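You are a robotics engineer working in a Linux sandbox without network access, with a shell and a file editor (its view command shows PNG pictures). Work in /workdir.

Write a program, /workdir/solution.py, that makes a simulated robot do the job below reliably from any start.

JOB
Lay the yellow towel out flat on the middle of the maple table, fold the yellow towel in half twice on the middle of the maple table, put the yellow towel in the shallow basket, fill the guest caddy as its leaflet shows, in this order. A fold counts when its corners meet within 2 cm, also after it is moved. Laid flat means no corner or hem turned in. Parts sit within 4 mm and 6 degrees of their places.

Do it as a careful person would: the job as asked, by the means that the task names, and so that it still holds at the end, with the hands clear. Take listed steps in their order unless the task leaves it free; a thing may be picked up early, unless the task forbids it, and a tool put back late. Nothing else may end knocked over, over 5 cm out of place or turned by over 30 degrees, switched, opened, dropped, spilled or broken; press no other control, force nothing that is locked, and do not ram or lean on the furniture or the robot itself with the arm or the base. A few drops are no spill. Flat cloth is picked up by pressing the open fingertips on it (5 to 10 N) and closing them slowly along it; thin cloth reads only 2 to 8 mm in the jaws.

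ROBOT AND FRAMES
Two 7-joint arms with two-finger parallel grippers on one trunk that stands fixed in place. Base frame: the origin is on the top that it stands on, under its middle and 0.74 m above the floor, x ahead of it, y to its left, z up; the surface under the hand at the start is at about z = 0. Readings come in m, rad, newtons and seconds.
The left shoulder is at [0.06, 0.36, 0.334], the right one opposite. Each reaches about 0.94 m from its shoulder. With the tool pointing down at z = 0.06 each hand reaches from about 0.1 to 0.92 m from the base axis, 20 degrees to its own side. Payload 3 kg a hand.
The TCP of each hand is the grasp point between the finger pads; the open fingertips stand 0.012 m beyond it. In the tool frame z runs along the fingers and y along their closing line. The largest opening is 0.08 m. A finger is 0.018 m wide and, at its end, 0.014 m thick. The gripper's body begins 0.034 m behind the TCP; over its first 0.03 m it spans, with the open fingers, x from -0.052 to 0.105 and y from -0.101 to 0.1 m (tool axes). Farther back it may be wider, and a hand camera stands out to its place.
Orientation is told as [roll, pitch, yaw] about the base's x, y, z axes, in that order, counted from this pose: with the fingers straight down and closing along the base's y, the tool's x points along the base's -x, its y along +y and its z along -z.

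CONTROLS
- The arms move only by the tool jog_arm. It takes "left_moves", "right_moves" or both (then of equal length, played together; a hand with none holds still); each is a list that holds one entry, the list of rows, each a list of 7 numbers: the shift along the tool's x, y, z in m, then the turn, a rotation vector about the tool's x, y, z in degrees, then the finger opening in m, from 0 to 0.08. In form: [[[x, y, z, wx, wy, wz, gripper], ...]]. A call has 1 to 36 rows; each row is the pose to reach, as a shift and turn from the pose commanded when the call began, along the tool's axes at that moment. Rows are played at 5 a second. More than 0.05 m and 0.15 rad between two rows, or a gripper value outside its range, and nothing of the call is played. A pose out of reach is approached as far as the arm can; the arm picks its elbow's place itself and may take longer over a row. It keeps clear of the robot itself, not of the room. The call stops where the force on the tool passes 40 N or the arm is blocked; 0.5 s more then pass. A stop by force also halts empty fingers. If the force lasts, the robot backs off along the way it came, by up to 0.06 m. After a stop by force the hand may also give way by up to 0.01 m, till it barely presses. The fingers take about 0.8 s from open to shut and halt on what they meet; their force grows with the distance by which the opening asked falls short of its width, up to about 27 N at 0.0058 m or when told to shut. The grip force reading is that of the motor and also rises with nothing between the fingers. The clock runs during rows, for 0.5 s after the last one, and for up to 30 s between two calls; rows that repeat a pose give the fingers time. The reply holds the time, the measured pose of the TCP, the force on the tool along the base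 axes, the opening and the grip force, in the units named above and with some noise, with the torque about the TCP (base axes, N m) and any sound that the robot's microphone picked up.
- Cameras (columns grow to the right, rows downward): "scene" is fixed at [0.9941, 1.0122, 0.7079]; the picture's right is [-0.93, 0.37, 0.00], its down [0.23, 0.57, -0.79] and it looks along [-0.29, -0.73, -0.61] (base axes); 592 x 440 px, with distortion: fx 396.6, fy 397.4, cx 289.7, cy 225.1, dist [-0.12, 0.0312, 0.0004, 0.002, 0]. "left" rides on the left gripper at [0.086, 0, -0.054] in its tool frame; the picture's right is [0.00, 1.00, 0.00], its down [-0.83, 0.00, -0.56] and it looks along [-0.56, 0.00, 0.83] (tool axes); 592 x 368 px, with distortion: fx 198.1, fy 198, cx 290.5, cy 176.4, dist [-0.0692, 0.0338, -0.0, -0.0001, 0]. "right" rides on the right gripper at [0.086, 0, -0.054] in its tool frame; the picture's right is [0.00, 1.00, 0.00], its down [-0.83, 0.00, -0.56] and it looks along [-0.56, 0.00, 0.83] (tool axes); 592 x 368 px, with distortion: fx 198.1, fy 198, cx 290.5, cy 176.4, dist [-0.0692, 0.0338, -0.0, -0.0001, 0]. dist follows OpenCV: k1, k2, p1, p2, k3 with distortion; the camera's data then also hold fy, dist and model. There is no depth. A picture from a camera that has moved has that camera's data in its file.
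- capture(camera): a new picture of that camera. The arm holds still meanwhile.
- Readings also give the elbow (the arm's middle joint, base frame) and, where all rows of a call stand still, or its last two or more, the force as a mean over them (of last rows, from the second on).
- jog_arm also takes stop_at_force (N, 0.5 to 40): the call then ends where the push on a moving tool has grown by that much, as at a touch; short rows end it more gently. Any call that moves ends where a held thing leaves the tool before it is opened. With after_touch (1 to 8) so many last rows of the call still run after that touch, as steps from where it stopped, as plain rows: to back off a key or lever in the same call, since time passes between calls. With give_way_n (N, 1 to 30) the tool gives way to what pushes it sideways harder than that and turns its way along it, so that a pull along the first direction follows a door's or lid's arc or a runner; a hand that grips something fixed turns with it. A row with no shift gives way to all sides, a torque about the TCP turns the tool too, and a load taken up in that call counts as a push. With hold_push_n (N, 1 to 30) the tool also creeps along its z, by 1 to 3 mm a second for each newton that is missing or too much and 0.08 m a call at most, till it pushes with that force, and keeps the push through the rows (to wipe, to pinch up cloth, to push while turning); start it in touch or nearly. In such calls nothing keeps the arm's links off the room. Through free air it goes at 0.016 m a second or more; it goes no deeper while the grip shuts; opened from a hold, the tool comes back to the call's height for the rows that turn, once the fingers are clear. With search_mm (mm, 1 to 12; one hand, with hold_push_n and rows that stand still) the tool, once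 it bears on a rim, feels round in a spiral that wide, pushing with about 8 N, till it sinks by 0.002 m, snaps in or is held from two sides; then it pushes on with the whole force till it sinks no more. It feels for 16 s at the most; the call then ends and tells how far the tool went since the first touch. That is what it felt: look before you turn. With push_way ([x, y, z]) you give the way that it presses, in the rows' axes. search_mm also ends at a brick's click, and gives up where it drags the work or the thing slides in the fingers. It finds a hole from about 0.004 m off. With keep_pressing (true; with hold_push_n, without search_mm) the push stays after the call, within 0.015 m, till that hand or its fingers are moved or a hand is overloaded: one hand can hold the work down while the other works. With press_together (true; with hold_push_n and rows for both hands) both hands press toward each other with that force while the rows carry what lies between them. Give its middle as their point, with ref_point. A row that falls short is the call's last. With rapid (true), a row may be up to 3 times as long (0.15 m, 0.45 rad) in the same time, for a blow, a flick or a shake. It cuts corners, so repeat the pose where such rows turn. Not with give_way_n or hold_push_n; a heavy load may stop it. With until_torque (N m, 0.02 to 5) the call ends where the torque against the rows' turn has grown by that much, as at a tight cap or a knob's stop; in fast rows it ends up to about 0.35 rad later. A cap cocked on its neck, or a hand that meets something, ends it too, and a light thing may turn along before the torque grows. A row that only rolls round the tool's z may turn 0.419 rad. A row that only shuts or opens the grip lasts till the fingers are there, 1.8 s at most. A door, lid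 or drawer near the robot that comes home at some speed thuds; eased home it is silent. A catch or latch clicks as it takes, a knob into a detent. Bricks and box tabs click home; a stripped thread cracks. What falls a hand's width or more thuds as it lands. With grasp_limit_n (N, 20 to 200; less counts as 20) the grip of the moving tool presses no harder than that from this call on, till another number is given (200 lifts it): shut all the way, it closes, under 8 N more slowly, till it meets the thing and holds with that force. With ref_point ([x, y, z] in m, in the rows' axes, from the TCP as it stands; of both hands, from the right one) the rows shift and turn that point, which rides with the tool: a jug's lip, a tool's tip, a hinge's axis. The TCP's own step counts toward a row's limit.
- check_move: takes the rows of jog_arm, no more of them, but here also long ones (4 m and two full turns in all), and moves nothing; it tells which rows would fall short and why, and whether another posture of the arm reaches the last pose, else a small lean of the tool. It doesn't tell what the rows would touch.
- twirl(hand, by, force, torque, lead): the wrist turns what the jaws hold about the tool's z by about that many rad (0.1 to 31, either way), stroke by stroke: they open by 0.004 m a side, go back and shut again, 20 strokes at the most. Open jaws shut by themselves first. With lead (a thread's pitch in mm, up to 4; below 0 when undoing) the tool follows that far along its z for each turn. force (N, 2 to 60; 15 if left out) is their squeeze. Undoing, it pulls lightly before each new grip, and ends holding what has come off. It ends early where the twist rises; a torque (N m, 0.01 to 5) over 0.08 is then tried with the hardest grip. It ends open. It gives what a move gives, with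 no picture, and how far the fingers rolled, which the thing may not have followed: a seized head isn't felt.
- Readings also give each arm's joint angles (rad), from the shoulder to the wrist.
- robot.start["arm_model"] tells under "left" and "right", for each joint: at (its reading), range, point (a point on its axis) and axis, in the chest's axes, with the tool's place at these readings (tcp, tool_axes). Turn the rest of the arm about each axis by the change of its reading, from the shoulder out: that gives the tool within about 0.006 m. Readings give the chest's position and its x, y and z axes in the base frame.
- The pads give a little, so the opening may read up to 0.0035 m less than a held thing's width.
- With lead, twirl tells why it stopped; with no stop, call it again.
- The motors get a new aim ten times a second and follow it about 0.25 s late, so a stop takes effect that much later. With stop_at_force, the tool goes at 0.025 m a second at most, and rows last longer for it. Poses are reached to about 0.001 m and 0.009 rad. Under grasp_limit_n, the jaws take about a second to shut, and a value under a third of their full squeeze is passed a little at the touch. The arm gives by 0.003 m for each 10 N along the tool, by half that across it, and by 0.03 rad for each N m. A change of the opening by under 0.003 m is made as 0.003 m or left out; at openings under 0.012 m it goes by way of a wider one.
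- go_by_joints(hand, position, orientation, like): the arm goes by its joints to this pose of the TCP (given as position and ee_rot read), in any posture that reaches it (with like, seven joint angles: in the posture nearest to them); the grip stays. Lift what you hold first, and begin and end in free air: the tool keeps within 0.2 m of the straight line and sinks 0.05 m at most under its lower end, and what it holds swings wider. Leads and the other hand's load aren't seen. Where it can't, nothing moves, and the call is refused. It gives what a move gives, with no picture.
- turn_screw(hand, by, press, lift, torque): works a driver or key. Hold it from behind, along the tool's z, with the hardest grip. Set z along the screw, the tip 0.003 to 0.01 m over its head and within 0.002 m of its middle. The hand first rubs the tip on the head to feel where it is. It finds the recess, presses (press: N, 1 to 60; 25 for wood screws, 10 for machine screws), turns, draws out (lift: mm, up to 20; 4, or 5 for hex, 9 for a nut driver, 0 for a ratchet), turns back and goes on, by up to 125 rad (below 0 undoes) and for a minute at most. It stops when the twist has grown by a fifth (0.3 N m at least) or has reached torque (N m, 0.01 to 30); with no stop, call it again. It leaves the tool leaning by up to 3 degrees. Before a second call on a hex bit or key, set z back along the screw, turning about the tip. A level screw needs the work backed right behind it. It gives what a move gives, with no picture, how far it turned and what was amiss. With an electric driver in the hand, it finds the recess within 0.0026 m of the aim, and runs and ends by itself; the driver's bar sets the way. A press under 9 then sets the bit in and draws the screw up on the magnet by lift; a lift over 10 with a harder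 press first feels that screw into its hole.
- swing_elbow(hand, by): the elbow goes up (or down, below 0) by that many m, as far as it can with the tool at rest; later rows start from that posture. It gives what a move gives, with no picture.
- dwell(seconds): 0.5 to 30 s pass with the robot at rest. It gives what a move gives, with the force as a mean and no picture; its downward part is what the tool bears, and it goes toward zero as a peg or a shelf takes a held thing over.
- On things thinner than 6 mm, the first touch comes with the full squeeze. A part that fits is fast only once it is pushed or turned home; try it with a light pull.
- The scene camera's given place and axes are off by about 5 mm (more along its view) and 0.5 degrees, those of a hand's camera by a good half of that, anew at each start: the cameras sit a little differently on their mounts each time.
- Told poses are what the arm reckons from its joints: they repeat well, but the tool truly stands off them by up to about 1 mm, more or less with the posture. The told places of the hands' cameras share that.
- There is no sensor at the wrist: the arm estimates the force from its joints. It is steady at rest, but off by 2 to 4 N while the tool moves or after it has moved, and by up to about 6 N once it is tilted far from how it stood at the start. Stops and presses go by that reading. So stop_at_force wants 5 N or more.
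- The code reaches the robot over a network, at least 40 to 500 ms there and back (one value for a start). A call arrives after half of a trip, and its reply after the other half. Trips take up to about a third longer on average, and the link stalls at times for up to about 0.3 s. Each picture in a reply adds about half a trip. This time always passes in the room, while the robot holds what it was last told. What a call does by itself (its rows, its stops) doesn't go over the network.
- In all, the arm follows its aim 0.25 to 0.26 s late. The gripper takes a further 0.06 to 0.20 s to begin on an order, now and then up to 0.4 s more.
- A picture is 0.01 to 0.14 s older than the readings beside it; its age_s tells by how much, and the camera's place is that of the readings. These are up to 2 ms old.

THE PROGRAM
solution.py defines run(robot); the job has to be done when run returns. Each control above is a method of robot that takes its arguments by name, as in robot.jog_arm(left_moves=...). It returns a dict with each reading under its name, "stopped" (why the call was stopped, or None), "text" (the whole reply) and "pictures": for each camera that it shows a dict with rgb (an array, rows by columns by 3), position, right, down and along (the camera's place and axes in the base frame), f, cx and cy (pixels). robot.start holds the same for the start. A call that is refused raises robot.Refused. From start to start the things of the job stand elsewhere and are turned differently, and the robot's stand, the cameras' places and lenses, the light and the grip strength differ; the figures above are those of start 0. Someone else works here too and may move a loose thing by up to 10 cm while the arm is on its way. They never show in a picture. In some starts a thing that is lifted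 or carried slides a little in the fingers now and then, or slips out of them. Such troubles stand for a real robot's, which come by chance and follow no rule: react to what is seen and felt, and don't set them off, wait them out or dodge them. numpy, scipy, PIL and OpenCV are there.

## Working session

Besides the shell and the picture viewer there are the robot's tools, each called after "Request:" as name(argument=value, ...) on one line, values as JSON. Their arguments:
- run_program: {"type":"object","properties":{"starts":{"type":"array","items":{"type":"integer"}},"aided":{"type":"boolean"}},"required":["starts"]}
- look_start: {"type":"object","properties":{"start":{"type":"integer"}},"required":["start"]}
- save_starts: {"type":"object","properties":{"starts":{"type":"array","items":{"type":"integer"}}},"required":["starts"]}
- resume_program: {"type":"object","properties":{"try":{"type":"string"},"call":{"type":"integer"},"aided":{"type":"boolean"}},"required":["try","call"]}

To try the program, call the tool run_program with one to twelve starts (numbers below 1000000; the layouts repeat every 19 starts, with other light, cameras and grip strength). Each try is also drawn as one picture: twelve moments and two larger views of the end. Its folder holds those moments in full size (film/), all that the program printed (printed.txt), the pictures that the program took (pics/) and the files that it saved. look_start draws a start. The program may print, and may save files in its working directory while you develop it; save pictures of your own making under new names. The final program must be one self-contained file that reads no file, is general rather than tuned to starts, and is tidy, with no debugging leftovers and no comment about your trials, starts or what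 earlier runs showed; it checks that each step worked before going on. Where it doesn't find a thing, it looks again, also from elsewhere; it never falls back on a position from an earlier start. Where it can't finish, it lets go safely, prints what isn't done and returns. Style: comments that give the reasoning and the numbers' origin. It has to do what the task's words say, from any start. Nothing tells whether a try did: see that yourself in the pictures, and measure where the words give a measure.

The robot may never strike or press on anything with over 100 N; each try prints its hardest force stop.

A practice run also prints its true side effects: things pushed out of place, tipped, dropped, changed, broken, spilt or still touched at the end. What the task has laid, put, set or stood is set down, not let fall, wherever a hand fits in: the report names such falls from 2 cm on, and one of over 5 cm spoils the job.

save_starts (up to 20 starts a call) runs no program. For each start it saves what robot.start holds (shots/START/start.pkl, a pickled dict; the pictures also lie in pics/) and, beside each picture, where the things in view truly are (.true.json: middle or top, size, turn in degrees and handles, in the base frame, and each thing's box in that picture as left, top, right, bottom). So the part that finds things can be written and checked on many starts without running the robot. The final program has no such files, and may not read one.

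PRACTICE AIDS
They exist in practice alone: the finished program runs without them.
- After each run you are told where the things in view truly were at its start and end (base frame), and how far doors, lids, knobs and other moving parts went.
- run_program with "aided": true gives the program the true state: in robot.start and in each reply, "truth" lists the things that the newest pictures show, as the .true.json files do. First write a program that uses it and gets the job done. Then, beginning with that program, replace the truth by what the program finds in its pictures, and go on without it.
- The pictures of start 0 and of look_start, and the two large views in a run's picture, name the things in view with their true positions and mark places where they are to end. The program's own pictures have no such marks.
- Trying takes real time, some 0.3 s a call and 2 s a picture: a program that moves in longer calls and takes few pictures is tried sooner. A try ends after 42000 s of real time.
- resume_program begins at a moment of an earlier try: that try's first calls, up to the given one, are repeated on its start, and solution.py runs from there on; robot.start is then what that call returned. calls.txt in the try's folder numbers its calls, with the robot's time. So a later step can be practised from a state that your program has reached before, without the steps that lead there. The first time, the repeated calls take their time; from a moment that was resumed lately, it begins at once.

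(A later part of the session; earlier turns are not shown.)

```bash
cd /workdir; for r in 072 073 074; do echo == $r; python3 dev/t24.py $r 2>/dev/null | cut -c1-150; done; ls dev | tr '\n' ' '
```

```text
== 072
903 2 [0,1] [3,0] [-1  6] f7
903   4   out -17   0   0   2  along   4   0   0   3  gap 19 [-2  2] f8
904 2 [0,-4] [8,-2] [2 3] f6
904   4   out  51  47 -47 -46  along -73 -74  74  82  gap 183 [13 57] f62
905 2 [1,2] [2,1] [1 4] f5
905   4   out -15   1  -1 -11  along   5   0   0   9  gap 17 [-1  4] f9
905     B out -20   1  -1 -14  along   9  -2   2  13  gap 23 [  2 -32] f68
907 2 [0,1] [2,1] [-1  4] f6
907   4   out -18  -1   1   1  along   4   0   0   4  gap 19 [0 1] f8
908 2 [2,-2] [4,1] [0 6] f9
908   4   out -16  -2   2  -2  along   6   0   0   8  gap 20 [2 4] f9
909 2 [3,3] [1,2] [-2  5] f6
909   4   out  51  45 -45 -40  along -69 -74  74  73  gap 173 [ 7 58] f66
909 2 [7,0] [3,2] [-1  8] f5
909   4   out -13  -2   2 -10  along   5  -1   1  14  gap 17 [0 5] f12
910 2 [10,-2] [2,-1] [0 6] f7
910   4   out -11  -7   7   8  along   3   0   0   2  gap 19 [-2  2] f7
910     B out -10  -7   7   7  along   5   0   0  -6  gap 21 [ 19 -38] f35
911 2 [10,1] [3,-1] [0 8] f6
911   4   out -24   0   0   1  along  11   1  -1   5  gap 27 [-2  3] f8
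table 7 mean out -16  -2   2  -2 along   5   0   0   7 sd out   4   2   2   6 along   2   1   1   4
basket 2 mean out -15  -3   3  -3 along   7  -1   1   3 sd out   5   4   4  11 along   2   1   1   9
a,s,b,d   8   0   0   0 T  19  16  19  19  16  19  25 B  21  21
a,s,b,d   7   3   0   0 T  15  15  17  16  16  17  22 B  20  17
a,s,b,d   8   0   4   0 T  17  16  17  15  15  15  24 B  21  18
a,s,b,d   7   2   1   1 T  15  15  16  15  15  15  22 B  20  17
[6, 5, 2, 4] T  13  19  13  12  19  13  19 B  24  15
[6, 5, 4, 6] T  13  21  13  11  19  11  19 B  25  16
[7, 4, 4, 6] T  14  20  14  11  18  11  20 B  24  18
[8, 4, 4, 6] T  15  20  14  11  17  11  20 B  24  19
[7, 4, 4, 4] T  14  20  14  11  18  11  20 B  24  16
== 073
1001 2 [7,1] [3,0] [-1  6] f6
1001   4   out -16  -4   4   1  along   7   1  -1   5  gap 21 [-1  2] f7
1002 2 [3,0] [9,2] [0 5] f5
1002   4   out -16  -2   2  -6  along   4   0   0  12  gap 18 [0 4] f8
1003 2 [2,0] [7,-1] [1 5] f6
1003   4   out -13  -3   3   2  along  -1   0   0   7  gap 16 [2 4] f9
1005 2 [1,4] [3,4] [2 4] f10
1005 2 [1,3] [4,6] [-3  2] f7
1005   4   out -12  -2   2  -6  along   1   1  -1   1  gap 14 [2 6] f9
1006 2 [0,-3] [5,-1] [0 6] f6
1006 2 [0,-1] [6,-3] [-4  2] f6
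1006   4   out -18  -2   2  -3  along   2  -1   1   6  gap 20 [3 6] f7
1007 2 [7,-1] [5,-1] [0 6] f5
1007   4   out -16   0   0   1  along   6   0   0   8  gap 18 [0 3] f7
1007 2 [8,-2] [2,-3] [1 4] f5
1007   4   out -18  -2   2  -1  along   7   0   0   8  gap 21 [0 2] f7
1008 2 [6,0] [3,-2] [-1  6] f5
1008   4   out -14  -2   2  -3  along   4  -1   1   9  gap 16 [0 3] f7
1009 2 [2,3] [4,1] [-1  5] f5
1009 2 [4,1] [4,2] [-5  2] f7
1009   4   out -20  -1   1  -5  along   5  -3   3   9  gap 21 [3 5] f8
1011 2 [5,0] [4,-2] [-1  5] f6
1011   4   out -12  -8   8   7  along   5   1  -1   6  gap 21 [-2  4] f8
1012 2 [4,-2] [1,0] [-3  5] f7
1012   4   out -15  -3   3  -3  along   3  -1   1   7  gap 18 [0 4] f7
1013 2 [9,2] [3,2] [1 5] f6
1013   4   out -13  -3   3  -1  along   4   1  -1   6  gap 16 [-1  3] f7
1018 2 [3,-2] [4,-1] [2 5] f5
1018 2 [3,-1] [5,-3] [-2  3] f5
1018   4   out -28   0   0  -2  along  11  -1   1   8  gap 30 [1 2] f6
table 13 mean out -16  -3   3  -1 along   5   0   0   7 sd out   4   2   2   3 along   3   1   1   2
== 074
1102 2 [0,4] [4,4] [0 4] f5
1102   4   out  -8   0   0 -12  along   0  -2   2  11  gap 18 [0 5] f12
1103 2 [1,3] [2,4] [-3  6] f7
1103   4   out -13  -4   4 -16  along   3   0   0  10  gap 22 [-3  6] f9
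1105 2 [-1,4] [4,4] [-1  5] f6
1105   4   out -11  -1   1 -10  along  -1  -1   1  10  gap 15 [1 4] f10
1106 2 [6,7] [4,5] [1 4] f6
1106   4   out -15  -3   3 -14  along   8   1  -1  11  gap 20 [-1  8] f14
1109 2 [3,1] [0,-1] [2 6] f5
1109   4   out -12   0   0 -10  along   4  -2   2  12  gap 17 [0 4] f11
1111 2 [2,3] [2,0] [1 7] f4
1111   4   out -18  -1   1   0  along   6   0   0   4  gap 20 [0 4] f8
1113 2 [-1,4] [2,3] [-2  3] f6
1113   4   out -11  -1   1 -13  along   4  -1   1  11  gap 18 [0 4] f13
1117 2 [2,-2] [1,0] [0 4] f8
1117   4   out -14   0   0  -6  along   5  -1   1   8  gap 15 [3 4] f13
1118 2 [1,1] [3,1] [-2  7] f7
1118   4   out -18   0   0 -11  along   7   0   0  10  gap 19 [-1  5] f10
table 9 mean out -13  -1   1 -10 along   4  -1   1  10 sd out   3   1   1   5 along   3   1   1   2
E.pkl M.pkl base0.py cl0.py col.py d1.py dbg.py e1.py e10.py e11.py e12.py e13.py e14.py e15.py e16.py e17.py e18.py e19.py e2.py e20.py e21.py e22.py e23.py e24.py e25.py e26.py e27.py e3.py e4.py e5.py e6.py e7.py e8.py e9.py fit0.py fit1.py kin0.py lay2.py layouts.py m_c.py m_caddy.py m_f2_head.txt m_fold.py m_jam.py m_nocaddy.py m_room.py m_s.py m_s_head.txt m_spread.py m_stow.py m_stow_head.txt m_stroke.py m_tip.py m_x.py mk_stow.py mock.py mont.py ortho.py ortho2.py queue_405.txt queue_412.txt src_047 src_057 src_058 src_059 src_067 src_070 src_071 src_072 src_073 src_074 src_075 src_076 stow_table.txt stowed.pkl sv.py t1.py t10.py t11.py t12.py t13.py t14.py t15.py t16.py t2.py t20.py t21.py t22.py t23.py t24.py t25.py t26.py t27.py t28.py t29.py t3.py t30.py t31.py t32.py t33.py t34.py t35.py t36.py t37.py t38.py t39.py t4.py t5.py t6.py t7.py t8.py t9.py util.py v1.py vis0.py x.sh x1.sh 
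```

```bash
cd /workdir; cat dev/stow_table.txt | cut -c1-220 | head -80; echo; cat dev/m_stow_head.txt | head -80
```

```text
_TABLE={613.9: ('399', [0.591, 0.149], 90.3, [0.505, 0.477], 19.0, 58, 0.172, 0.744), 1715.3: ('400', [0.587, 0.234], 88.5, [0.498, 0.52], -7.0, 56, 0.2718, 0.74), 346.2: ('402', [0.59, 0.15], 90.9, [0.519, 0.529], 11.0,

def load_room(robot):
    r=Room.__new__(Room); r.robot=robot
    d=ROOMS[min(ROOMS,key=lambda k:abs(k-true_y(robot.link)))]
    for k,v in d.items(): setattr(r,k,Box(np.array(v[0]),v[1],np.array(v[2])) if isinstance(v,tuple) else np.array(v) if isinstance(v,list) else v)
    r.homes={'basket':r.basket_home}
    return r
ROOMS={-0.13: {'y_mid': -0.13202969925598784, 'basket': ([0.22170000000000004, 0.11420000000000001], 88.0, [0.153, 0.118]), 'basket_home': ([0.5098, 0.1605], -10.0, [0.153, 0.118]), 'edge': 0.74, 'fixed': [[0.191, 0.466], [0.191, 0.474], [0.191, 0.482], [0.191, 0.49], [0.191, 0.498], [0.191, 0.506], [0.191, 0.514], [0.191, 0.522], [0.191, 0.53], [0.191, 0.538], [0.191, 0.546], [0.191, 0.554], [0.191, 0.562], [0.191, 0.57], [0.199, 0.458], [0.199, 0.578], [0.199, 0.586], [0.199, 0.594], [0.199, 0.602], [0.199, 0.61], [0.199, 0.618], [0.207, 0.45], [0.207, 0.626], [0.215, 0.458], [0.215, 0.634], [0.223, 0.45], [0.223, 0.634], [0.231, 0.442], [0.231, 0.634], [0.239, 0.434], [0.239, 0.634], [0.247, 0.426], [0.247, 0.634], [0.255, 0.426], [0.255, 0.634], [0.263, 0.426], [0.263, 0.634], [0.271, 0.426], [0.271, 0.634], [0.279, 0.426], [0.279, 0.634], [0.287, 0.426], [0.287, 0.634], [0.295, 0.426], [0.295, 0.634], [0.303, 0.426], [0.303, 0.634], [0.311, 0.426], [0.311, 0.634], [0.319, 0.426], [0.319, 0.634], [0.327, 0.426], [0.327, 0.634], [0.335, 0.426], [0.335, 0.634], [0.343, 0.426], [0.343, 0.634], [0.351, 0.426],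 [0.351, 0.634], [0.359, 0.426], [0.359, 0.634], [0.367, 0.426], [0.367, 0.634], [0.375, 0.426], [0.375, 0.634], [0.383, 0.426], [0.383, 0.634], [0.391, 0.426], [0.391, 0.634], [0.399, 0.426], [0.399, 0.634], [0.407, 0.426], [0.407, 0.634], [0.415, 0.426], [0.415, 0.634], [0.423, 0.426], [0.423, 0.634], [0.431, 0.426], [0.431, 0.634], [0.439, 0.426], [0.439, 0.634], [0.447, 0.434], [0.447, 0.626], [0.455, 0.442], [0.455, 0.45], [0.455, 0.458], [0.455, 0.466], [0.455, 0.474], [0.455, 0.482], [0.455, 0.49], [0.455, 0.498], [0.455, 0.506], [0.455, 0.514], [0.455, 0.522], [0.455, 0.53], [0.455, 0.538], [0.455, 0.546], [0.455, 0.554], [0.455, 0.562], [0.455, 0.57], [0.455, 0.578], [0.455, 0.586], [0.455, 0.594], [0.455, 0.602], [0.455, 0.61], [0.455, 0.618], [0.15, 0.36], [0.147, 0.383], [0.138, 0.405], [0.124, 0.424], [0.105, 0.438], [0.083, 0.447], [0.06, 0.45], [0.037, 0.447], [0.015, 0.438], [-0.004, 0.424], [-0.018, 0.405], [-0.027, 0.383], [-0.03, 0.36], [-0.027, 0.337], [-0.018, 0.315], [-0.004, 0.296], [0.015, 0.282], [0.037, 0.273], [0.06, 0.27], [0.083, 0.273], [0.105, 0.282], [0.124, 0.296], [0.138, 0.315], [0.147, 0.337]], 'tray': ([0.45539999999999997, -0.47200000000000003], 99.0, [0.11, 0.075]), 'caddy': ([0.6479, -0.4406], 85.0, [0.1, 0.062]), 'caddy_home': ([0.6479, -0.4406], 85.0, [0.1, 0.062])}, 0.18: {'y_mid': 0.17779984921345326, 'basket': ([0.2801, 0.4578], -88.0, [0.153, 0.118]), 'basket_home': ([0.5016, 0.41509999999999997], 10.0, [0.153, 0.118]), 'edge': 0.74, 'fixed': [[0.192, 0.759], [0.192, 0.767], [0.192, 0.775], [0.192, 0.783], [0.2, 0.751], [0.2, 0.791], [0.2, 0.799], [0.208, 0.743], [0.208, 0.807], [0.208, 0.815], [0.216, 0.727], [0.216, 0.735], [0.216, 0.823], [0.216, 0.831], [0.224, 0.719], [0.224, 0.839], [0.224, 0.847], [0.232, 0.711], [0.232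, 0.855], [0.232, 0.863], [0.232, 0.871], [0.24, 0.703], [0.24, 0.879], [0.24, 0.887], [0.248, 0.703], [0.248, 0.895], [0.256, 0.703], [0.256, 0.903], [0.264, 0.695], [0.264, 0.911], [0.272, 0.687], [0.272, 0.903], [0.28, 0.687], [0.28, 0.903], [0.288, 0.687], [0.288, 0.895], [0.296, 0.679], [0.296, 0.895], [0.304, 0.679], [0.304, 0.887], [0.312, 0.671], [0.312, 0.887], [0.32, 0.671], [0.32, 0.887], [0.328, 0.663], [0.328, 0.879], [0.336, 0.663], [0.336, 0.879], [0.344, 0.655], [0.344, 0.871], [0.352, 0.655], [0.352, 0.871], [0.36, 0.647], [0.36, 0.863], [0.368, 0.647], [0.368, 0.863], [0.376, 0.639], [0.376, 0.855], [0.384, 0.639], [0.384, 0.855], [0.392, 0.639], [0.392, 0.847], [0.4, 0.631], [0.4, 0.847], [0.408, 0.631], [0.408, 0.839], [0.416, 0.639], [0.416, 0.839], [0.424, 0.647], [0.424, 0.831], [0.432, 0.655], [0.432, 0.663], [0.432, 0.831], [0.44, 0.671], [0.44, 0.679], [0.44, 0.831], [0.448, 0.687], [0.448, 0.695], [0.448, 0.823], [0.456, 0.703], [0.456, 0.711], [0.456, 0.823], [0.464, 0.719], [0.464, 0.727], [0.464, 0.735], [0.464, 0.815], [0.472, 0.743], [0.472, 0.751], [0.472, 0.815], [0.48, 0.759], [0.48, 0.767], [0.48, 0.807], [0.488, 0.775], [0.488, 0.783], [0.488, 0.791], [0.488, 0.799], [0.15, 0.36], [0.147, 0.383], [0.138, 0.405], [0.124, 0.424], [0.105, 0.438], [0.083, 0.447], [0.06, 0.45], [0.037, 0.447], [0.015, 0.438], [-0.004, 0.424], [-0.018, 0.405], [-0.027, 0.383], [-0.03, 0.36], [-0.027, 0.337], [-0.018, 0.315], [-0.004, 0.296], [0.015, 0.282], [0.037, 0.273], [0.06, 0.27], [0.083, 0.273], [0.105, 0.282], [0.124, 0.296], [0.138, 0.315], [0.147, 0.337]], 'tray': ([0.44720000000000004, -0.1915], 83.0, [0.11, 0.075]), 'caddy': ([0.657, -0.2016], -104.0, [0.1, 0.062]), 'caddy_home': ([0.657, -0.2016], -104.0, [0.1, 0.062])}}
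```

```bash
cd /workdir; for r in 072 073 074; do echo == $r; grep "^S " runs/${r}_*/log.txt | cut -c14-130 | grep -v "S pat"; done | head -150; diff dev/src_073/5_towel.py src/5_towel.py | head -150
```

```text
== 072
t903/log.txt:S start out -17   0   0   2 | along   4   0   0   3 | z   3   3   9  19 | gap 19 | in 298 144 tcp 302.6 
t903/log.txt:S pinch out -17   0   0  -1 | along   4   0   0   2 | z   3   7  13  27 | gap 17 | in  96  62 tcp 26.6 w
t903/log.txt:S hang  out -13  -9   9  25 | along   4   0   0  -3 | z  77  64  76  87 | gap 40 | in 100  18 tcp 145.1 
t903/log.txt:S down  out -14   1  -1   0 | along   3   0   0  -3 | z  11  12  19  31 | gap 16 | in 101  61 tcp 40.4 w
t903/log.txt:S open  out -14   1  -1   1 | along   5   0   0  -3 | z  11  12  19  29 | gap 17 | in 101  93 tcp 118.0 
t905/log.txt:S start out -15   1  -1 -11 | along   5   0   0   9 | z   3   6  12  21 | gap 17 | in 292 151 tcp 303.1 
t905/log.txt:S pinch out -14   1  -1 -12 | along   2   0   0   8 | z   3   9  14  22 | gap 16 | in  95  67 tcp 26.1 w
t905/log.txt:S hang  out -16  -2   2  23 | along   7  -1   1   6 | z  67  56  65  89 | gap 39 | in  93  16 tcp 143.0 
t907/log.txt:S start out -18  -1   1   1 | along   4   0   0   4 | z   3   3   9  19 | gap 19 | in 285 144 tcp 302.4 
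t907/log.txt:S pinch out -16   0   0  -9 | along   2   0   0  -2 | z   3   5  11  30 | gap 17 | in  99  71 tcp 25.7 w
t907/log.txt:S hang  out -18  -6   6  36 | along   3   0   0 -11 | z  50  53  58  85 | gap 56 | in  96  16 tcp 143.0 
t907/log.txt:S down  out  -8   1  -1 -21 | along   3   0   0  -8 | z  11  16  22  56 | gap 23 | in  98  72 tcp 37.3 w
t907/log.txt:S open  out  -9   0   0  -3 | along   2   0   0  -4 | z  11  15  21  33 | gap 10 | in  98 107 tcp 116.2 
t908/log.txt:S start out -16  -2   2  -2 | along   6   0   0   8 | z   3   7  12  20 | gap 20 | in -29 139 tcp 302.5 
t908/log.txt:S pinch out -14  -1   1  -7 | along   5   1  -1   6 | z   3  10  18  30 | gap 17 | in  95  59 tcp 26.8 w
t908/log.txt:S hang  out   4 -10  10  18 | along -34   0   0  10 | z   7  65  70  82 | gap 46 | in  91   2 tcp 143.5 
t908/log.txt:S down  out  51  -1   1  -2 | along -28   1  -1   7 | z  15  15  21  31 | gap 64 | in  97  57 tcp 39.8 w
t908/log.txt:S open  out  50  -2   2   1 | along -27   1  -1   8 | z  15  12  19  27 | gap 60 | in  96  85 tcp 119.3 
t909/log.txt:S start out -13  -2   2 -10 | along   5  -1   1  14 | z   3   6  11  19 | gap 17 | in 290 150 tcp 302.6 
t909/log.txt:S pinch out -11  -2   2 -13 | along   3  -1   1  11 | z   3  10  15  25 | gap 17 | in  92  68 tcp 24.6 w
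t909/log.txt:S hang  out -14  -3   3  16 | along  -1   0   0  12 | z  56  56  62  82 | gap 33 | in  91  15 tcp 142.8 
t909/log.txt:S down  out -13   0   0 -17 | along   0   0   0   9 | z  11  15  21  31 | gap 19 | in  98  72 tcp 37.6 w
t909/log.txt:S open  out -12   0   0 -14 | along   0   0   0  10 | z  11  15  20  30 | gap 17 | in  98  88 tcp 123.0 
t910/log.txt:S start out -11  -7   7   8 | along   3   0   0   2 | z   3   7   8  16 | gap 19 | in 300 134 tcp 303.1 
t910/log.txt:S pinch out -10  -6   6   5 | along   3  -1   1   0 | z   3   7  10  21 | gap 16 | in  92  62 tcp 26.3 w
t910/log.txt:S hang  out  -7  -3   3  33 | along  -2  -2   2 -14 | z  65  71  64  81 | gap 42 | in  96  18 tcp 144.6 
t911/log.txt:S start out -24   0   0   1 | along  11   1  -1   5 | z   3   3   9  17 | gap 27 | in 295 143 tcp 302.6 
t911/log.txt:S pinch out -25   0   0   0 | along  11   0   0   5 | z   2   3   9  21 | gap 27 | in  92  69 tcp 26.3 w
t911/log.txt:S hang  out  -7  -3   3  22 | along  14   1  -1   3 | z  67  53  59  65 | gap 31 | in  88  12 tcp 142.8 
t911/log.txt:S down  out -22   0   0   0 | along  11   1  -1   1 | z  11  11  17  27 | gap 26 | in  92  71 tcp 41.0 w
t911/log.txt:S open  out -24  -1   1   3 | along  12   1  -1   1 | z  11  11  17  26 | gap 29 | in  92 100 tcp 117.5 
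== 073
t1001/log.txt:S start out -16  -4   4   1 | along   7   1  -1   5 | z   3   5   9  19 | gap 21 | in 294 150 tcp 302.8
t1001/log.txt:S pinch out -17  -3   3  -2 | along   3   0   0   4 | z   2   8  13  25 | gap 20 | in  98  63 tcp 24.8 
t1001/log.txt:S hang  out -10  -3   3  11 | along   5  -1   1  -2 | z  77  59  64  73 | gap 22 | in  99  19 tcp 143.6
t1001/log.txt:S down  out -18   0   0  -5 | along   6   0   0  -1 | z  11  13  19  35 | gap 19 | in 102  67 tcp 37.8 
t1001/log.txt:S open  out -19   0   0  -3 | along   5   0   0   1 | z  11  12  18  28 | gap 20 | in 101 100 tcp 115.0
t1002/log.txt:S start out -16  -2   2  -6 | along   4   0   0  12 | z   3   7  12  20 | gap 18 | in 281 159 tcp 303.1
t1002/log.txt:S pinch out -13  -2   2 -12 | along   3   0   0   7 | z   3  12  17  33 | gap 15 | in  94  65 tcp 26.7 
t1002/log.txt:S hang  out -18  -3   3  15 | along  -5   1  -1  11 | z  62  56  63  84 | gap 37 | in  91  21 tcp 144.5
t1002/log.txt:S down  out -18   0   0 -16 | along   2   1  -1   9 | z  11  13  19  35 | gap 19 | in  94  72 tcp 39.4 
t1002/log.txt:S open  out -18   0   0 -14 | along   3   1  -1   9 | z  11  11  18  29 | gap 19 | in  93 105 tcp 116.4
t1003/log.txt:S start out -12  -3   3   1 | along  -1   0   0   7 | z   3   7  13  19 | gap 16 | in -30 151 tcp 302.5
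t1003/log.txt:S pinch out  -9  -2   2  -3 | along  -2   0   0   8 | z   3  13  21  29 | gap 12 | in  94  56 tcp 26.9 
t1003/log.txt:S hang  out -13  -2   2  14 | along  -5   0   0  12 | z  66  69  74  84 | gap 33 | in  93  18 tcp 142.8
t1003/log.txt:S down  out  -7  -2   2  -1 | along  -7   2  -2   9 | z  11  17  22  30 | gap 17 | in  97  56 tcp 40.0 
t1003/log.txt:S open  out  -8  -2   2   0 | along  -7   1  -1   8 | z  11  16  21  27 | gap 17 | in  97  90 tcp 117.5
t1005/log.txt:S start out -12  -2   2  -6 | along   1   1  -1   1 | z   3   7  12  20 | gap 14 | in 298 141 tcp 302.6
t1005/log.txt:S pinch out  -9  -1   1 -11 | along   0   0   0   1 | z   3   9  14  24 | gap 12 | in 100  67 tcp 25.6 
t1005/log.txt:S hang  out -12  -6   6  15 | along  -1  -1   1   2 | z  52  58  64  83 | gap 27 | in  98  13 tcp 143.3
t1005/log.txt:S down  out  -5   1  -1 -15 | along  -3  -1   1   3 | z  11  16  22  31 | gap 16 | in 101  69 tcp 39.4 
t1005/log.txt:S open  out  -5   0   0 -13 | along  -3  -1   1   4 | z  11  16  22  28 | gap 14 | in 101 101 tcp 116.2
t1006/log.txt:S start out -18  -2   2  -3 | along   2  -1   1   6 | z   3   7  13  20 | gap 20 | in 295 146 tcp 302.4
t1006/log.txt:S pinch out -17  -1   1 -11 | along   1  -1   1   5 | z   3  10  16  25 | gap 18 | in  96  64 tcp 26.3 
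t1006/log.txt:S hang  out -16  -3   3  11 | along  -7  -1   1  13 | z  52  52  54  78 | gap 33 | in  89   9 tcp 142.7
t1006/log.txt:S down  out  -8  -2   2 -16 | along  -5   1  -1   8 | z  11  17  23  28 | gap 20 | in  96  70 tcp 39.6 
t1006/log.txt:S open  out  -7  -1   1 -11 | along  -5   1  -1   9 | z  11  17  23  27 | gap 16 | in  95 102 tcp 117.7
t1007/log.txt:S start out -16   0   0   1 | along   6   0   0   8 | z   3   3   9  16 | gap 18 | in 272 156 tcp 302.9
t1007/log.txt:S pinch out -16   0   0  -7 | along   5  -2   2   5 | z   3   5  12  23 | gap 18 | in  96  68 tcp 26.3 
t1007/log.txt:S hang  out -12  -5   5  26 | along   8   0   0   5 | z  50  53  61  77 | gap 38 | in  94   4 tcp 144.6
t1007/log.txt:S down  out   1   2  -2 -10 | along   9   1  -1   4 | z  11  17  23  30 | gap 13 | in  97  70 tcp 40.2 
t1007/log.txt:S open  out   0   2  -2  -9 | along   9   1  -1   4 | z  11  17  23  30 | gap 11 | in  97 101 tcp 117.2
t1007/log.txt:S start out -18  -2   2  -1 | along   7   0   0   8 | z   3   3   8  17 | gap 21 | in 270 156 tcp 302.5
t1007/log.txt:S pinch out -19  -2   2  -4 | along   5  -1   1   4 | z   3   3   8  22 | gap 21 | in  96  67 tcp 26.0 
t1007/log.txt:S hang  out  -5  -3   3  25 | along  13  -1   1   4 | z  53  49  57  76 | gap 31 | in  92  10 tcp 143.3
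t1007/log.txt:S down  out  46   0   0 -10 | along -18  -1   1   7 | z  24  16  21  28 | gap 62 | in  94  69 tcp 40.0 
t1008/log.txt:S start out -13  -3   3  -2 | along   4  -1   1   9 | z   3   5  11  17 | gap 16 | in 291 152 tcp 303.2
t1008/log.txt:S pinch out -11  -2   2 -11 | along   4   0   0  11 | z   4   8  17  27 | gap 16 | in  90  67 tcp 27.1 
t1008/log.txt:S hang  out -29  -4   4  21 | along  -2   1  -1  17 | z  64  59  66  88 | gap 53 | in  86  13 tcp 145.6
t1008/log.txt:S down  out -56  -1   1 -12 | along -19   1  -1  14 | z   9  11  24  31 | gap 60 | in  91  69 tcp 40.1 
t1008/log.txt:S open  out -56  -1   1 -11 | along -20   1  -1  13 | z  11  11  17  26 | gap 60 | in  90 102 tcp 116.1
t1009/log.txt:S start out -20  -1   1  -5 | along   5  -3   3   9 | z   3   4   9  20 | gap 21 | in 293 148 tcp 303.7
t1009/log.txt:S pinch out -20   0   0 -11 | along   3  -3   3   7 | z   3   3   8  24 | gap 20 | in  94  69 tcp 26.5 
t1009/log.txt:S hang  out -10  -4   4  33 | along   5  -3   3   9 | z  65  54  60  82 | gap 43 | in  90   2 tcp 144.2
t1009/log.txt:S down  out -22   0   0 -15 | along   3  -2   2   9 | z  11  11  16  30 | gap 22 | in  92  72 tcp 39.1 
t1009/log.txt:S open  out -21   0   0 -12 | along   3  -2   2   8 | z  11  11  16  27 | gap 21 | in  91 103 tcp 116.2
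t1011/log.txt:S start out -12  -8   8   7 | along   5   1  -1   6 | z   3   7   9  18 | gap 21 | in 284 153 tcp 303.0
t1011/log.txt:S pinch out -12  -7   7   3 | along   4   1  -1  -1 | z   3   8  11  28 | gap 20 | in  95  65 tcp 25.8 
t1011/log.txt:S hang  out -11  -4   4  28 | along   1   0   0   0 | z  48  61  56  70 | gap 40 | in  90  12 tcp 143.2
t1011/log.txt:S down  out  21  -6   6   3 | along  -2   0   0   0 | z  13  17  22  34 | gap 28 | in  94  65 tcp 39.2 
t1011/log.txt:S open  out  21  -5   5   5 | along  -2   0   0   3 | z  12  16  21  30 | gap 26 | in  92 100 tcp 116.3
t1012/log.txt:S start out -14  -4   4  -2 | along   3  -1   1   7 | z   3   6  10  19 | gap 18 | in 283 155 tcp 302.2
t1012/log.txt:S pinch out -12  -3   3 -10 | along   0  -1   1   5 | z   3   9  14  28 | gap 15 | in  96  65 tcp 25.8 
t1012/log.txt:S hang  out -19  -3   3  20 | along   2   0   0  11 | z  54  59  63  89 | gap 40 | in  92  18 tcp 142.7
t1012/log.txt:S down  out  -2  -1   1 -16 | along   2  -1   1  13 | z  11  17  22  30 | gap 21 | in  93  72 tcp 38.1 
t1012/log.txt:S open  out  -2  -2   2 -14 | along   2  -1   1  11 | z  11  17  22  28 | gap 19 | in  91 103 tcp 116.9
t1013/log.txt:S start out -13  -3   3  -1 | along   4   1  -1   6 | z   3   6  12  19 | gap 16 | in 296 147 tcp 302.8
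t1013/log.txt:S pinch out  -9  -1   1 -14 | along   2   1  -1   5 | z   4  10  18  29 | gap 16 | in  96  64 tcp 25.1 
t1013/log.txt:S hang  out -10  -4   4  12 | along   0   0   0  13 | z  53  54  59  83 | gap 25 | in  90  18 tcp 142.6
t1013/log.txt:S down  out  -7   0   0 -19 | along   4   0   0  13 | z  11  15  22  30 | gap 23 | in  90  73 tcp 38.1 
t1013/log.txt:S open  out  -7  -1   1 -14 | along   4   0   0  12 | z  11  15  22  28 | gap 19 | in  91 104 tcp 115.6
t1018/log.txt:S start out -28   0   0  -2 | along  11  -1   1   8 | z   3   3  10  15 | gap 30 | in 294 142 tcp 303.2
t1018/log.txt:S pinch out -26  -1   1  -5 | along  10  -1   1   9 | z   3   3  15  24 | gap 29 | in  93  64 tcp 25.3 
t1018/log.txt:S hang  out -14  -3   3   8 | along   9   0   0  13 | z  77  58  62  83 | gap 23 | in  90  17 tcp 145.2
t1018/log.txt:S down  out -25   0   0 -14 | along   7   0   0  11 | z  11  13  22  30 | gap 26 | in  92  72 tcp 39.1 
t1018/log.txt:S open  out -25   0   0 -12 | along   7  -1   1  11 | z  11  12  20  25 | gap 26 | in  92 102 tcp 121.8
== 074
t1102/log.txt:S start out  -8   0   0 -12 | along   0  -2   2  11 | z   3   8  13  19 | gap 18 | in 268 161 tcp 302.8
t1102/log.txt:S pinch out  -7   0   0 -14 | along   0  -2   2  10 | z   3   9  14  22 | gap 19 | in  94  64 tcp 25.6 
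t1102/log.txt:S hang  out -23  -3   3  10 | along   7  -2   2  11 | z  52  58  63  85 | gap 33 | in  91  22 tcp 143.7
t1102/log.txt:S down  out  -2   0   0 -17 | along   3  -1   1   9 | z  11  17  23  33 | gap 19 | in  94  71 tcp 39.8 
t1102/log.txt:S open  out  -4   0   0 -13 | along   3  -1   1   7 | z  11  16  22  28 | gap 15 | in  95  99 tcp 116.0
t1103/log.txt:S start out -13  -4   4 -16 | along   3   0   0  10 | z   3   7  11  22 | gap 22 | in 291 161 tcp 302.3
t1103/log.txt:S pinch out -12  -3   3 -13 | along   1  -1   1   4 | z   3   8  14  25 | gap 16 | in  92  64 tcp 27.2 
t1103/log.txt:S hang  out -21  -6   6  18 | along  -2  -2   2  10 | z  51  57  62  90 | gap 41 | in  91  21 tcp 143.0
t1103/log.txt:S down  out  -4  -1   1 -19 | along   1  -3   3  13 | z  11  16  21  29 | gap 24 | in  90  72 tcp 39.4 
t1103/log.txt:S open  out  -4  -1   1 -17 | along   2  -2   2  12 | z  11  16  21  30 | gap 22 | in  90 105 tcp 116.8
t1105/log.txt:S start out -11  -1   1 -10 | along  -1  -1   1  10 | z   3   8  13  21 | gap 15 | in 284 162 tcp 302.7
t1105/log.txt:S pinch out -10   0   0 -12 | along  -2  -1   1   9 | z   3   9  14  22 | gap 16 | in  95  65 tcp 25.1 
t1105/log.txt:S hang  out -17  -2   2  13 | along   3  -1   1   7 | z  53  58  64  86 | gap 30 | in  94  23 tcp 144.2
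t1105/log.txt:S down  out  -3   0   0 -19 | along  -1  -2   2  10 | z  11  17  22  31 | gap 22 | in  98  72 tcp 38.1 
t1105/log.txt:S open  out  -3   0   0 -16 | along  -1  -2   2   9 | z  11  17  22  30 | gap 20 | in  98 104 tcp 115.7
t1106/log.txt:S start out -15  -3   3 -14 | along   8   1  -1  11 | z   3   6  11  18 | gap 20 | in 284 155 tcp 302.3
t1106/log.txt:S pinch out -15  -3   3 -16 | along   7   0   0   9 | z   3  10  16  20 | gap 21 | in  92  65 tcp 24.9 
t1106/log.txt:S hang  out -14  -3   3  22 | along  -2   0   0   8 | z  58  59  64  91 | gap 38 | in  92  17 tcp 144.3
t1106/log.txt:S down  out -11  -1   1 -17 | along   1   1  -1   8 | z  11  16  23  27 | gap 20 | in  97  72 tcp 37.8 
t1106/log.txt:S open  out -11  -1   1 -16 | along   0   2  -2   8 | z  11  16  21  27 | gap 19 | in  96 101 tcp 116.3
t1109/log.txt:S start out -12   0   0 -10 | along   4  -2   2  12 | z   3   3   8  20 | gap 17 | in 275 153 tcp 302.5
t1109/log.txt:S pinch out -12   0   0 -11 | along   2  -2   2  11 | z   3   4   9  21 | gap 17 | in  94  64 tcp 25.9 
t1109/log.txt:S hang  out -12  -3   3  14 | along  -1  -1   1   7 | z  53  59  66  88 | gap 27 | in  96  24 tcp 143.8
t1109/log.txt:S down  out  -5   0   0 -19 | along  -1  -1   1  10 | z  11  16  22  32 | gap 22 | in  97  70 tcp 38.8 
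t1109/log.txt:S open  out  -4   0   0 -17 | along  -1  -1   1  10 | z  11  16  22  30 | gap 20 | in  98 103 tcp 116.3
t1111/log.txt:S start out -18  -1   1   0 | along   6   0   0   4 | z   3   5  10  16 | gap 20 | in 280 162 tcp 303.0
t1111/log.txt:S pinch out -17  -1   1  -2 | along   4   0   0   1 | z   3   7  12  19 | gap 18 | in  96  62 tcp 27.7 
t1111/log.txt:S hang  out -20  -3   3   5 | along   7  -1   1   3 | z  68  58  65  78 | gap 25 | in  92  25 tcp 143.8
t1111/log.txt:S down  out -19   1  -1  -9 | along   4   0   0   3 | z  11  13  20  27 | gap 20 | in  97  67 tcp 41.8 
t1111/log.txt:S open  out -17   0   0  -3 | along   4   0   0   2 | z  11  12  19  26 | gap 18 | in  96  94 tcp 117.6
t1113/log.txt:S start out -11  -1   1 -13 | along   4  -1   1  11 | z   4   5  10  21 | gap 18 | in 293 157 tcp 302.5
t1113/log.txt:S pinch out -12   0   0 -12 | along   3  -1   1   6 | z   3   5  10  20 | gap 14 | in  94  64 tcp 27.2 
t1113/log.txt:S hang  out -21  -4   4  24 | along   8  -2   2  11 | z  65  59  64  89 | gap 45 | in  91  11 tcp 143.6
t1113/log.txt:S down  out -16  -1   1 -17 | along   6  -1   1  11 | z  12  13  18  29 | gap 21 | in  94  71 tcp 41.3 
t1113/log.txt:S open  out -15  -1   1 -16 | along   5  -1   1   9 | z  12  13  18  29 | gap 19 | in  94 101 tcp 116.7
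t1117/log.txt:S start out -14   0   0  -6 | along   5  -1   1   8 | z   3   7  12  21 | gap 15 | in -30 153 tcp 303.5
t1117/log.txt:S pinch out -11   0   0 -10 | along   3  -1   1   5 | z   5  11  17  33 | gap 12 | in  96  61 tcp 25.1 
t1117/log.txt:S hang  out  -9  -3   3  16 | along  -2   0   0   9 | z  61  60  64  85 | gap 27 | in  97  13 tcp 144.1
t1117/log.txt:S down  out -15  -1   1 -14 | along  -5   0   0   8 | z  11  15  20  31 | gap 17 | in  98  71 tcp 38.0 
t1117/log.txt:S open  out -14   0   0 -13 | along  -4  -1   1   9 | z  11  14  20  29 | gap 16 | in  95 103 tcp 115.5
t1118/log.txt:S start out -17   0   0 -10 | along   7   0   0  10 | z   3   4  10  21 | gap 19 | in 290 161 tcp 302.6
t1118/log.txt:S pinch out -18   0   0 -10 | along   4   0   0   7 | z   3   6  12  23 | gap 19 | in  95  67 tcp 26.0 
t1118/log.txt:S hang  out  -9  -3   3  18 | along   7  -1   1   6 | z  69  55  62  88 | gap 27 | in  94  23 tcp 144.0
t1118/log.txt:S down  out -25  -1   1 -17 | along   6   1  -1   7 | z  11  12  18  29 | gap 27 | in  99  72 tcp 38.8 
t1118/log.txt:S open  out -25  -1   1 -15 | along   7   0   0   8 | z  11  11  16  29 | gap 28 | in  99 103 tcp 117.2
14a15
> LEDGE = 0.0195  # how far a layer may stick out from under the top one: the job allows 2 cm
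67,68c68,70
<     def pinch(self, poses, kind):
<         """Presses the open fingertips on the cloth and closes them along it."""
---
>     def pinch(self, poses, kind, ahead=(0, 0)):
>         """Presses the open fingertips on the cloth and closes them along it.  If a way ahead
>         is given, the hands draw back so that their rear fingers stay where they are."""
77,78c79,81
<             if not robot.play({h: [Pose(robot.point(h), robot.axes(h), grip) for grip in grips] for h in poses},
<                               hold_push_n=kind.push):
---
>             backs = [at(ahead, 0) * min(opening - grip, max(opening - 0.02, 0)) / 2 for grip in grips]
>             if not robot.play({h: [Pose(robot.point(h) - back, robot.axes(h), grip) for back, grip in zip(backs, grips)]
>                                for h in poses}, hold_push_n=kind.push):
87,88c90
<         """Opening under pressure undoes a pinch.  If a way ahead is given, the hands follow
<         it so that their rear fingers stay where they are."""
---
>         """Opening under pressure, with the same way ahead, undoes a pinch."""
158,161c160,164
<         """The towel's rectangle and its flaw.  In views from opposite sides the errors of
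<         the camera's mounting and of the assumed height cancel."""
<         boxes, flaws = zip(*(fit_cloth(self.look(xy, z, yaw - turn)[1]) for turn in (0, 180)))
<         return Box(*(np.mean(values, axis=0) for values in zip(*boxes))), np.mean(flaws)
---
>         """The towel's rectangle, its flaw and the pictures.  In views from opposite sides the
>         errors of the camera's mounting and of the assumed height cancel."""
>         pictures, outlines = zip(*(self.look(xy, z, yaw - turn) for turn in (0, 180)))
>         boxes, flaws = zip(*map(fit_cloth, outlines))
>         return Box(*(np.mean(values, axis=0) for values in zip(*boxes))), np.mean(flaws), pictures
274c277
<         self.together(self.abreast(yaws, self.y_wide, span, [(x - 0.3, 0.26), (x - 0.2, 0.18), (x - 0.09, 0.08), (x - 0.05, 0.03)]),
---
>         self.together(self.abreast(yaws, self.y_wide, span, [(x - 0.32, 0.26), (x - 0.22, 0.18), (x - 0.11, 0.08), (x - 0.075, 0.03)]),
279,280c282,284
<         """Grips for the two ends of a long hem that nothing lies on, or None.  The fingers
<         close along the hem, for a pleat across the pull holds best."""
---
>         """Grips for the two ends of a long hem that nothing lies on and whether it is the
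>         near hem, or None.  The fingers close along the hem, for a pleat across the pull
>         holds best."""
288,289c292,294
<                     hems.append((tip.flaw + min(ends, 3) + 20 * abs(length - 0.405) - 10 * clear + 2 * points[:, 0].mean(), points))
<         for cost, points in sorted(hems, key=lambda hem: hem[0]):
---
>                     cost = tip.flaw + min(ends, 3) + 20 * abs(length - 0.405) - 10 * clear + 2 * points[:, 0].mean()
>                     hems.append((cost, points, tip.sides[1 - side]))
>         for cost, points, to_cloth in sorted(hems, key=lambda hem: hem[0]):
295c300
<                 return grips
---
>                 return grips, to_cloth @ way(bearing(left - right) - 90) > 0
298c303
<     def lay_by_hem(self, grips, nearly_flat):
---
>     def lay_by_hem(self, grips, last):
300,301c305,307
<         that was not held comes out straight, so a first lay leaves that one on the near side
<         for the last lay, which draws the towel in over the table's edge."""
---
>         that was not held comes out straight, so a first lay leaves that one on the near side.
>         The last lay draws the towel in over the table's edge, by the near hem only: the far
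>         one would end turned in."""
307c313
<         if nearly_flat:
---
>         if last:
312c318,320
<             path = [(x - 0.32, 0.3), (x - 0.29, 0.26), (x - 0.06, 0.04), (x - 0.03, 0.025)]
---
>             # A whole hem spans 0.31.  With less, a flap may fall ahead and must not pass the edge.
>             end = x - (0.055 if span > 0.295 else 0.1)
>             path = [(x - 0.33, 0.3), (x - 0.31, 0.26), (end - 0.03, 0.04), (end, 0.025)]
316a325
>         """Rounded corners alone make a flaw of up to 14 mm, one that is tucked in makes more."""
318c327
<         return (share_open(outline) > 0.93 and flaw < 0.018 and (box.half > TOWEL_HALF - [0.011, 0.006]).all()
---
>         return (share_open(outline) > 0.93 and flaw < 0.0155 and (box.half > TOWEL_HALF - [0.011, 0.006]).all()
322c331
<         """Looks and acts until the towel lies flat in its place."""
---
>         """Lays the towel anew, again and again, until it is seen to lie flat in its place."""
324c333
<         for _ in range(24):
---
>         for lays in range(24):
327c336
<                 if self.lies_flat(outline):
---
>                 if lays and self.lies_flat(outline):
330,332c339,343
<                 grips = self.misses < 4 and (share > 0.8 or share > before + 0.08) and self.long_hem(picture, outline)
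<                 if grips:
<                     self.lay_by_hem(grips, share > 0.72)
---
>                 hem = self.misses < 4 and (share > 0.8 or share > before + 0.08) and self.long_hem(picture, outline)
>                 if hem:
>                     grips, near = hem
>                     note(' by hem', share, near)  #DBG
>                     self.lay_by_hem(grips, near and share > 0.72)
335c346
<                 before = share if grips else 0.0
---
>                 before = share if hem else 0.0
346,349c357,362
<         box, flaw = self.measure(self.box.middle, layers * LAYER - 0.003)
<         note('check', layers, (box.half - self.box.half) * 2000, flaw * 1000, box.middle, box.angle)  #DBG
<         flaws, sizes = {1: (0.018, 0.009), 2: (0.016, 0.005), 4: (0.013, 0.0045)}[layers]
<         if flaw > flaws or not (np.abs(box.half - self.box.half) < sizes).all():
---
>         z = layers * LAYER - 0.003
>         box, flaw, pictures = self.measure(self.box.middle, z)
>         note('check', layers, (box.half - self.box.half) * 2000, flaw * 1000, box.middle, box.angle, 'ledge', layers > 1 and ledge(pictures, box, 0, z) * 1000)  #DBG
>         flaws, sizes = {1: (0.018, 0.009), 2: (0.012, 0.005), 4: (0.015, 0.0045)}[layers]
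>         if (flaw > flaws or not (np.abs(box.half - self.box.half) < sizes).all()
>                 or layers == 4 and ledge(pictures, box, 0, z) > LEDGE):
364,365c377,381
<         angle = nearest(box.angle + 90, 90 - 90 * side, 180)
<         line, high, y = box.middle, length + 0.028, self.y_fold + span / 2
---
>         # The bend at the fingers draws the lowest layer in by about its thickness.  So the half
>         # that ends below gets 2.5 mm more, and the first fold is set 5 mm askew towards the side
>         # that the second will take to the bottom.
>         angle = nearest(box.angle + 90, 90 - 90 * side, 180) - (0.7 * side if layers == 1 else 0)
>         line, high, y = box.middle + 0.0025 * way(angle - 90), length + 0.028, self.y_fold + span / 2
402c418,419
<         self.pinch(back_to_back(line, kind.z, span, box.angle, lean), kind)
---
>         # A finger that moved on the loose side would drag the top layer in.
>         self.pinch(back_to_back(line, kind.z, span, box.angle, lean), kind, way(box.angle + 90))
410c427
<         self.together(over((0.15, 0.15), (0.11, 0.12)), step=0.03)
---
>         self.together(over((0.16, 0.15), (0.12, 0.12)), step=0.03)
419,433c436,443
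<     def smooth(self):
<         """Pats down the pleat that the pinch has left, until the towel is as wide as before."""
<         robot = self.robot
<         for pats in range(3):
<             box, _ = self.measure(self.room.basket.middle, BASKET_FLOOR + 4 * LAYER - 0.003, 25)
<             note('smooth', (box.half - self.box.half) * 2000, _ * 1000, (box.middle - self.room.basket.middle) * 1000)  #DBG
<             if box.half[1] > self.box.half[1] - 0.003 or pats == 2:
<                 return box
<             aim = nearest(box.angle + 90, self.room.basket.angle + self.crease, 180)
<             spot = box.middle + (box.half[1] - 0.045) * way(aim)
<             robot.travel({LEFT: Pose(at(spot, 0.1), pointing(nearest(aim, robot.mid_yaw(LEFT, spot), 180)), WIDE)})
<             robot.go(LEFT, Pose(at(spot, 0.06)))
```

```bash
cd /workdir; ls -lt dev/*.py dev/*.txt | head -20; sed -n '1,200p' dev/m_s_head.txt | cut -c1-200; grep -v "^ROOMS\|^_TABLE" dev/m_stow.py | cut -c1-200 | head -90
```

```text
-rw-r--r-- 1 agent agent  1637 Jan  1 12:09 dev/m_stroke.py
-rw-r--r-- 1 agent agent    73 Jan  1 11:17 dev/m_nocaddy.py
-rw-r--r-- 1 agent agent  1528 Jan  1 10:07 dev/t39.py
-rw-r--r-- 1 agent agent  1342 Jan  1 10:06 dev/t38.py
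-rw-r--r-- 1 agent agent  1483 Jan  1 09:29 dev/t32.py
-rw-r--r-- 1 agent agent  1418 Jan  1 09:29 dev/m_tip.py
-rw-r--r-- 1 agent agent  1558 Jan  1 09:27 dev/t37.py
-rw-r--r-- 1 agent agent  1136 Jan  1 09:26 dev/t36.py
-rw-r--r-- 1 agent agent   770 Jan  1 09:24 dev/t35.py
-rw-r--r-- 1 agent agent  1359 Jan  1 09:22 dev/t34.py
-rw-r--r-- 1 agent agent  1834 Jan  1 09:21 dev/t33.py
-rw-r--r-- 1 agent agent  3721 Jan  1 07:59 dev/dbg.py
-rw-r--r-- 1 agent agent  2337 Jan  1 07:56 dev/t31.py
-rw-r--r-- 1 agent agent  1327 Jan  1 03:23 dev/t30.py
-rw-r--r-- 1 agent agent  1679 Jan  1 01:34 dev/m_c.py
-rw-r--r-- 1 agent agent    19 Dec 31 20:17 dev/queue_405.txt
-rw-r--r-- 1 agent agent    19 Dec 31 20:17 dev/queue_412.txt
-rw-r--r-- 1 agent agent  4678 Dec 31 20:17 dev/m_s.py
-rw-r--r-- 1 agent agent  3715 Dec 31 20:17 dev/m_s_head.txt
-rw-r--r-- 1 agent agent   963 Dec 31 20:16 dev/stow_table.txt
import fcntl
def pop_variant(name):
    try:
        with open('/workdir/dev/queue_%s.txt'%name,'r+') as f:
            fcntl.flock(f,fcntl.LOCK_EX); L=f.read().splitlines()
            if len(L)>1: f.seek(0); f.truncate(); f.write('\n'.join(L[1:])+'\n')
            return L[0]
    except Exception as e:
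        say('no queue',repr(e)[:80]); return 'stow(S)'
class S_: pass
def setup(link):
    robot=Robot(link); S=S_(); t=link.start['time']
    name,mid,ang,bm,ba,ends,ym,edge=_TABLE[min(_TABLE,key=lambda k:abs(k-t))]
    r=Room.__new__(Room); r.robot=robot; B=lambda m,a,h:Box(np.array(m),a,np.array(h))
    r.y_mid,r.edge=ym,edge; r.basket=B(bm,ba,BASKET_HALF); r.homes={}
    r.tray=B([.447,ym-.345],89.,[.11,.075]); r.caddy=B([.636,ym-.4],-179.,CADDY_HALF)
    S.robot,S.room,S.towel,S.name=robot,r,Towel(robot,r),name
    S.box=B(mid,nearest(ang,ends,180),[.104,.072]); S.towel.box,S.towel.ends=S.box,ends
    S.loose=-np.sign(way(S.box.angle)[1]); S.order=None; S.angle=S.box.angle
    show(S,'start'); return S
def show(S,tag,angle=None):
    t=things(S.robot,'scene').get('yellow towel') or things(S.robot,LEFT).get('yellow towel'); C=np.array(t['own_corners'])*1000
    if S.order is None:
        o=np.argsort(C[:,2]); t,h=o[3],o[2]
        if (t-h)%2==0: h=o[1]
        S.order=[(h+2)%4,(t+2)%4,h,t]
    C=C[S.order]; m=C[1:3,:2].mean(0); a=S.angle if angle is None else angle; u=way(a); v=way(a+90)*S.loose; I=lambda a:' '.join('%d'%round(x) for x in a)
    p=S.robot.point(LEFT)*1000; S.C=C/1000
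    say('%s out %s | along %s | z %s | gap %.0f | in %s tcp %.1f w %.1f'%(tag,I((C[:,:2]-m)@v),I((C[:,:2]-m)@u),I(C[:,2]),np.linalg.norm(C[:,None,:2]-C[:,:2],axis=-1).max(),I([(m-p[:2])@u,(m-p[:2])@v]
def grab(S,inset=.052,side=.040,kind=None,skew=0.,tilt=0.,roll=0.):
    robot,box,kind=S.robot,S.box,kind or STACK[4]; S.kind=kind
    S.spot=S.C[1:3,:2].mean(0)-inset*way(box.angle)-side*S.loose*way(box.angle+90)
    S.yaw=nearest(box.angle+90,robot.yaw(LEFT),180); S.skew=skew*S.loose
    S.towel.pinch({LEFT:Pose(at(S.spot,kind.z),pointing(S.yaw+S.skew,tilt,roll))},kind); show(S,'pinch')
    S.low,S.thick=robot.point(LEFT)[2],robot.width(LEFT)
def unpinch(S,ahead,push=10,share=.5):
    robot=S.robot; point,axes,ahead=robot.point(LEFT),robot.axes(LEFT),at(way(ahead),0)
    robot.play({LEFT:[Pose(point,axes,0.0)]*4+[Pose(point+ahead*(grip-S.thick)*share,axes,grip) for grip in np.r_[np.linspace(S.thick+.003,S.kind.opening,9),S.kind.opening]]},hold_push_n=push)
    S.towel.lift([LEFT],.08)
def carry(S):
    robot,box,loose,yaw,spot=S.robot,S.box,S.loose,S.yaw,S.spot
    goal=S.goal=box._replace(middle=S.room.basket.middle,angle=nearest(S.room.basket.angle,180,180))
    turn=nearest(goal.angle-box.angle,0)+8*loose; low=S.low+BASKET_FLOOR
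    def over(u,z,swing=0):
        ahead=np.sign(way(yaw+turn+90)@way(goal.angle))
        return robot.reach(LEFT,at(goal.place((u,loose*(.026+.2*np.clip(u-.03,-.2,0)))),z),yaw+turn+S.skew,roll=swing*ahead)
    robot.go(LEFT,Pose(at(spot,.06)),Pose(at(spot-.05*way(box.angle),.18)),step=.025); show(S,'up   ')
    robot.go(LEFT,over(-.21,.18),over(-.12,.165),step=.035)
    robot.go(LEFT,over(-.07,.135),over(-.02,.1),over(.046,.075,25),step=.018)
    robot.go(LEFT,over(.041,.058,25),over(.021,low+.004,10),over(.03,low+.002),step=.008)
    S.angle=goal.angle; show(S,'down ')
def stow(S,push=10,share=.5,**k):
    grab(S,**k); carry(S); unpinch(S,S.goal.angle+8*S.loose+S.skew,push,share); show(S,'END  ')
def probe(S,push=10,share=.5,**k):
    grab(S,**k); unpinch(S,S.box.angle+S.skew,push,share); show(S,'undone')
def run(link):
    S=setup(link); v=pop_variant(S.name); say(S.name,v); exec(v,globals(),{'S':S})
def load_room(robot):
    r=Room.__new__(Room); r.robot=robot
    d=ROOMS[min(ROOMS,key=lambda k:abs(k-true_y(robot.link)))]
    for k,v in d.items(): setattr(r,k,Box(np.array(v[0]),v[1],np.array(v[2])) if isinstance(v,tuple) else np.array(v) if isinstance(v,list) else v)
    r.homes={'basket':r.basket_home}
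    return r


def run(link):
    robot=Robot(link); room=load_room(robot); towel=Towel(robot,room)
    room.basket=Box(np.array([.499,.415]),11.,np.array(BASKET_HALF)); box=Box(np.array([.584,.134]),90.9,np.array([.104,.068]))
    def side(tag):
        robot.link.capture(camera='right'); report(robot,tag)
    try:
        V=-.028
        spot=box.place((.052,V)); goal=box._replace(middle=room.basket.middle,angle=room.basket.angle+180)
        take,put=pointing(box.angle-270),pointing(goal.angle-270)
        robot.travel({RIGHT:overhead([.74,-.08],.2,100,-25,None)}); robot.by_joints(LEFT,Pose(at(spot,.15),take))
        towel.pinch({LEFT:Pose(at(spot,.032),take)},Pinch(.08,.032,10)); z=robot.point(LEFT)[2]; side('pinch')
        def over(u,z,g=None,roll=0): return Pose(at(goal.place((u,V-.2*min(u,0)*(u>-.15)*0+.15*np.clip(-u,0,.1))),z),pointing(goal.angle-270,0,roll),g)
        robot.go(LEFT,Pose(at(spot,.06)),Pose(at(box.place((0,V)),.18)),step=.025); side('hang')
        robot.move({LEFT:[over(-.21,.18),over(-.12,.165)],RIGHT:[overhead([.62,.05],.2,100,-25,None)]*2},step=.035)
        robot.go(LEFT,over(-.07,.135),over(-.02,.10),step=.02); side('rim')
        robot.go(LEFT,over(.04,.075,None,-25),step=.015); side('low')
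        robot.go(LEFT,over(.035,.058,None,-25),over(.015,z+.012,None,-10),over(.024,z+.01),step=.008); side('down')
        p=robot.point(LEFT); d=at(way(goal.angle),0)
        print(robot.play({LEFT:[Pose(p,put,0.)]*4+[Pose(p+d*(g-.017)/2,put,g) for g in np.linspace(.02,.08,9)]+[Pose(p+d*.0315,put,.08)]},hold_push_n=10)); note(robot.point(LEFT),robot.force(LEFT)); s
        robot.go(LEFT,over(.056,.11)); side('up')
        robot.travel({LEFT:overhead(room.basket.middle-[.03,0],.3,0,15,None)}); report(robot,'end',find_outline(robot.look(LEFT),.031))
    except Trouble as e: say('TROUBLE',e)
```

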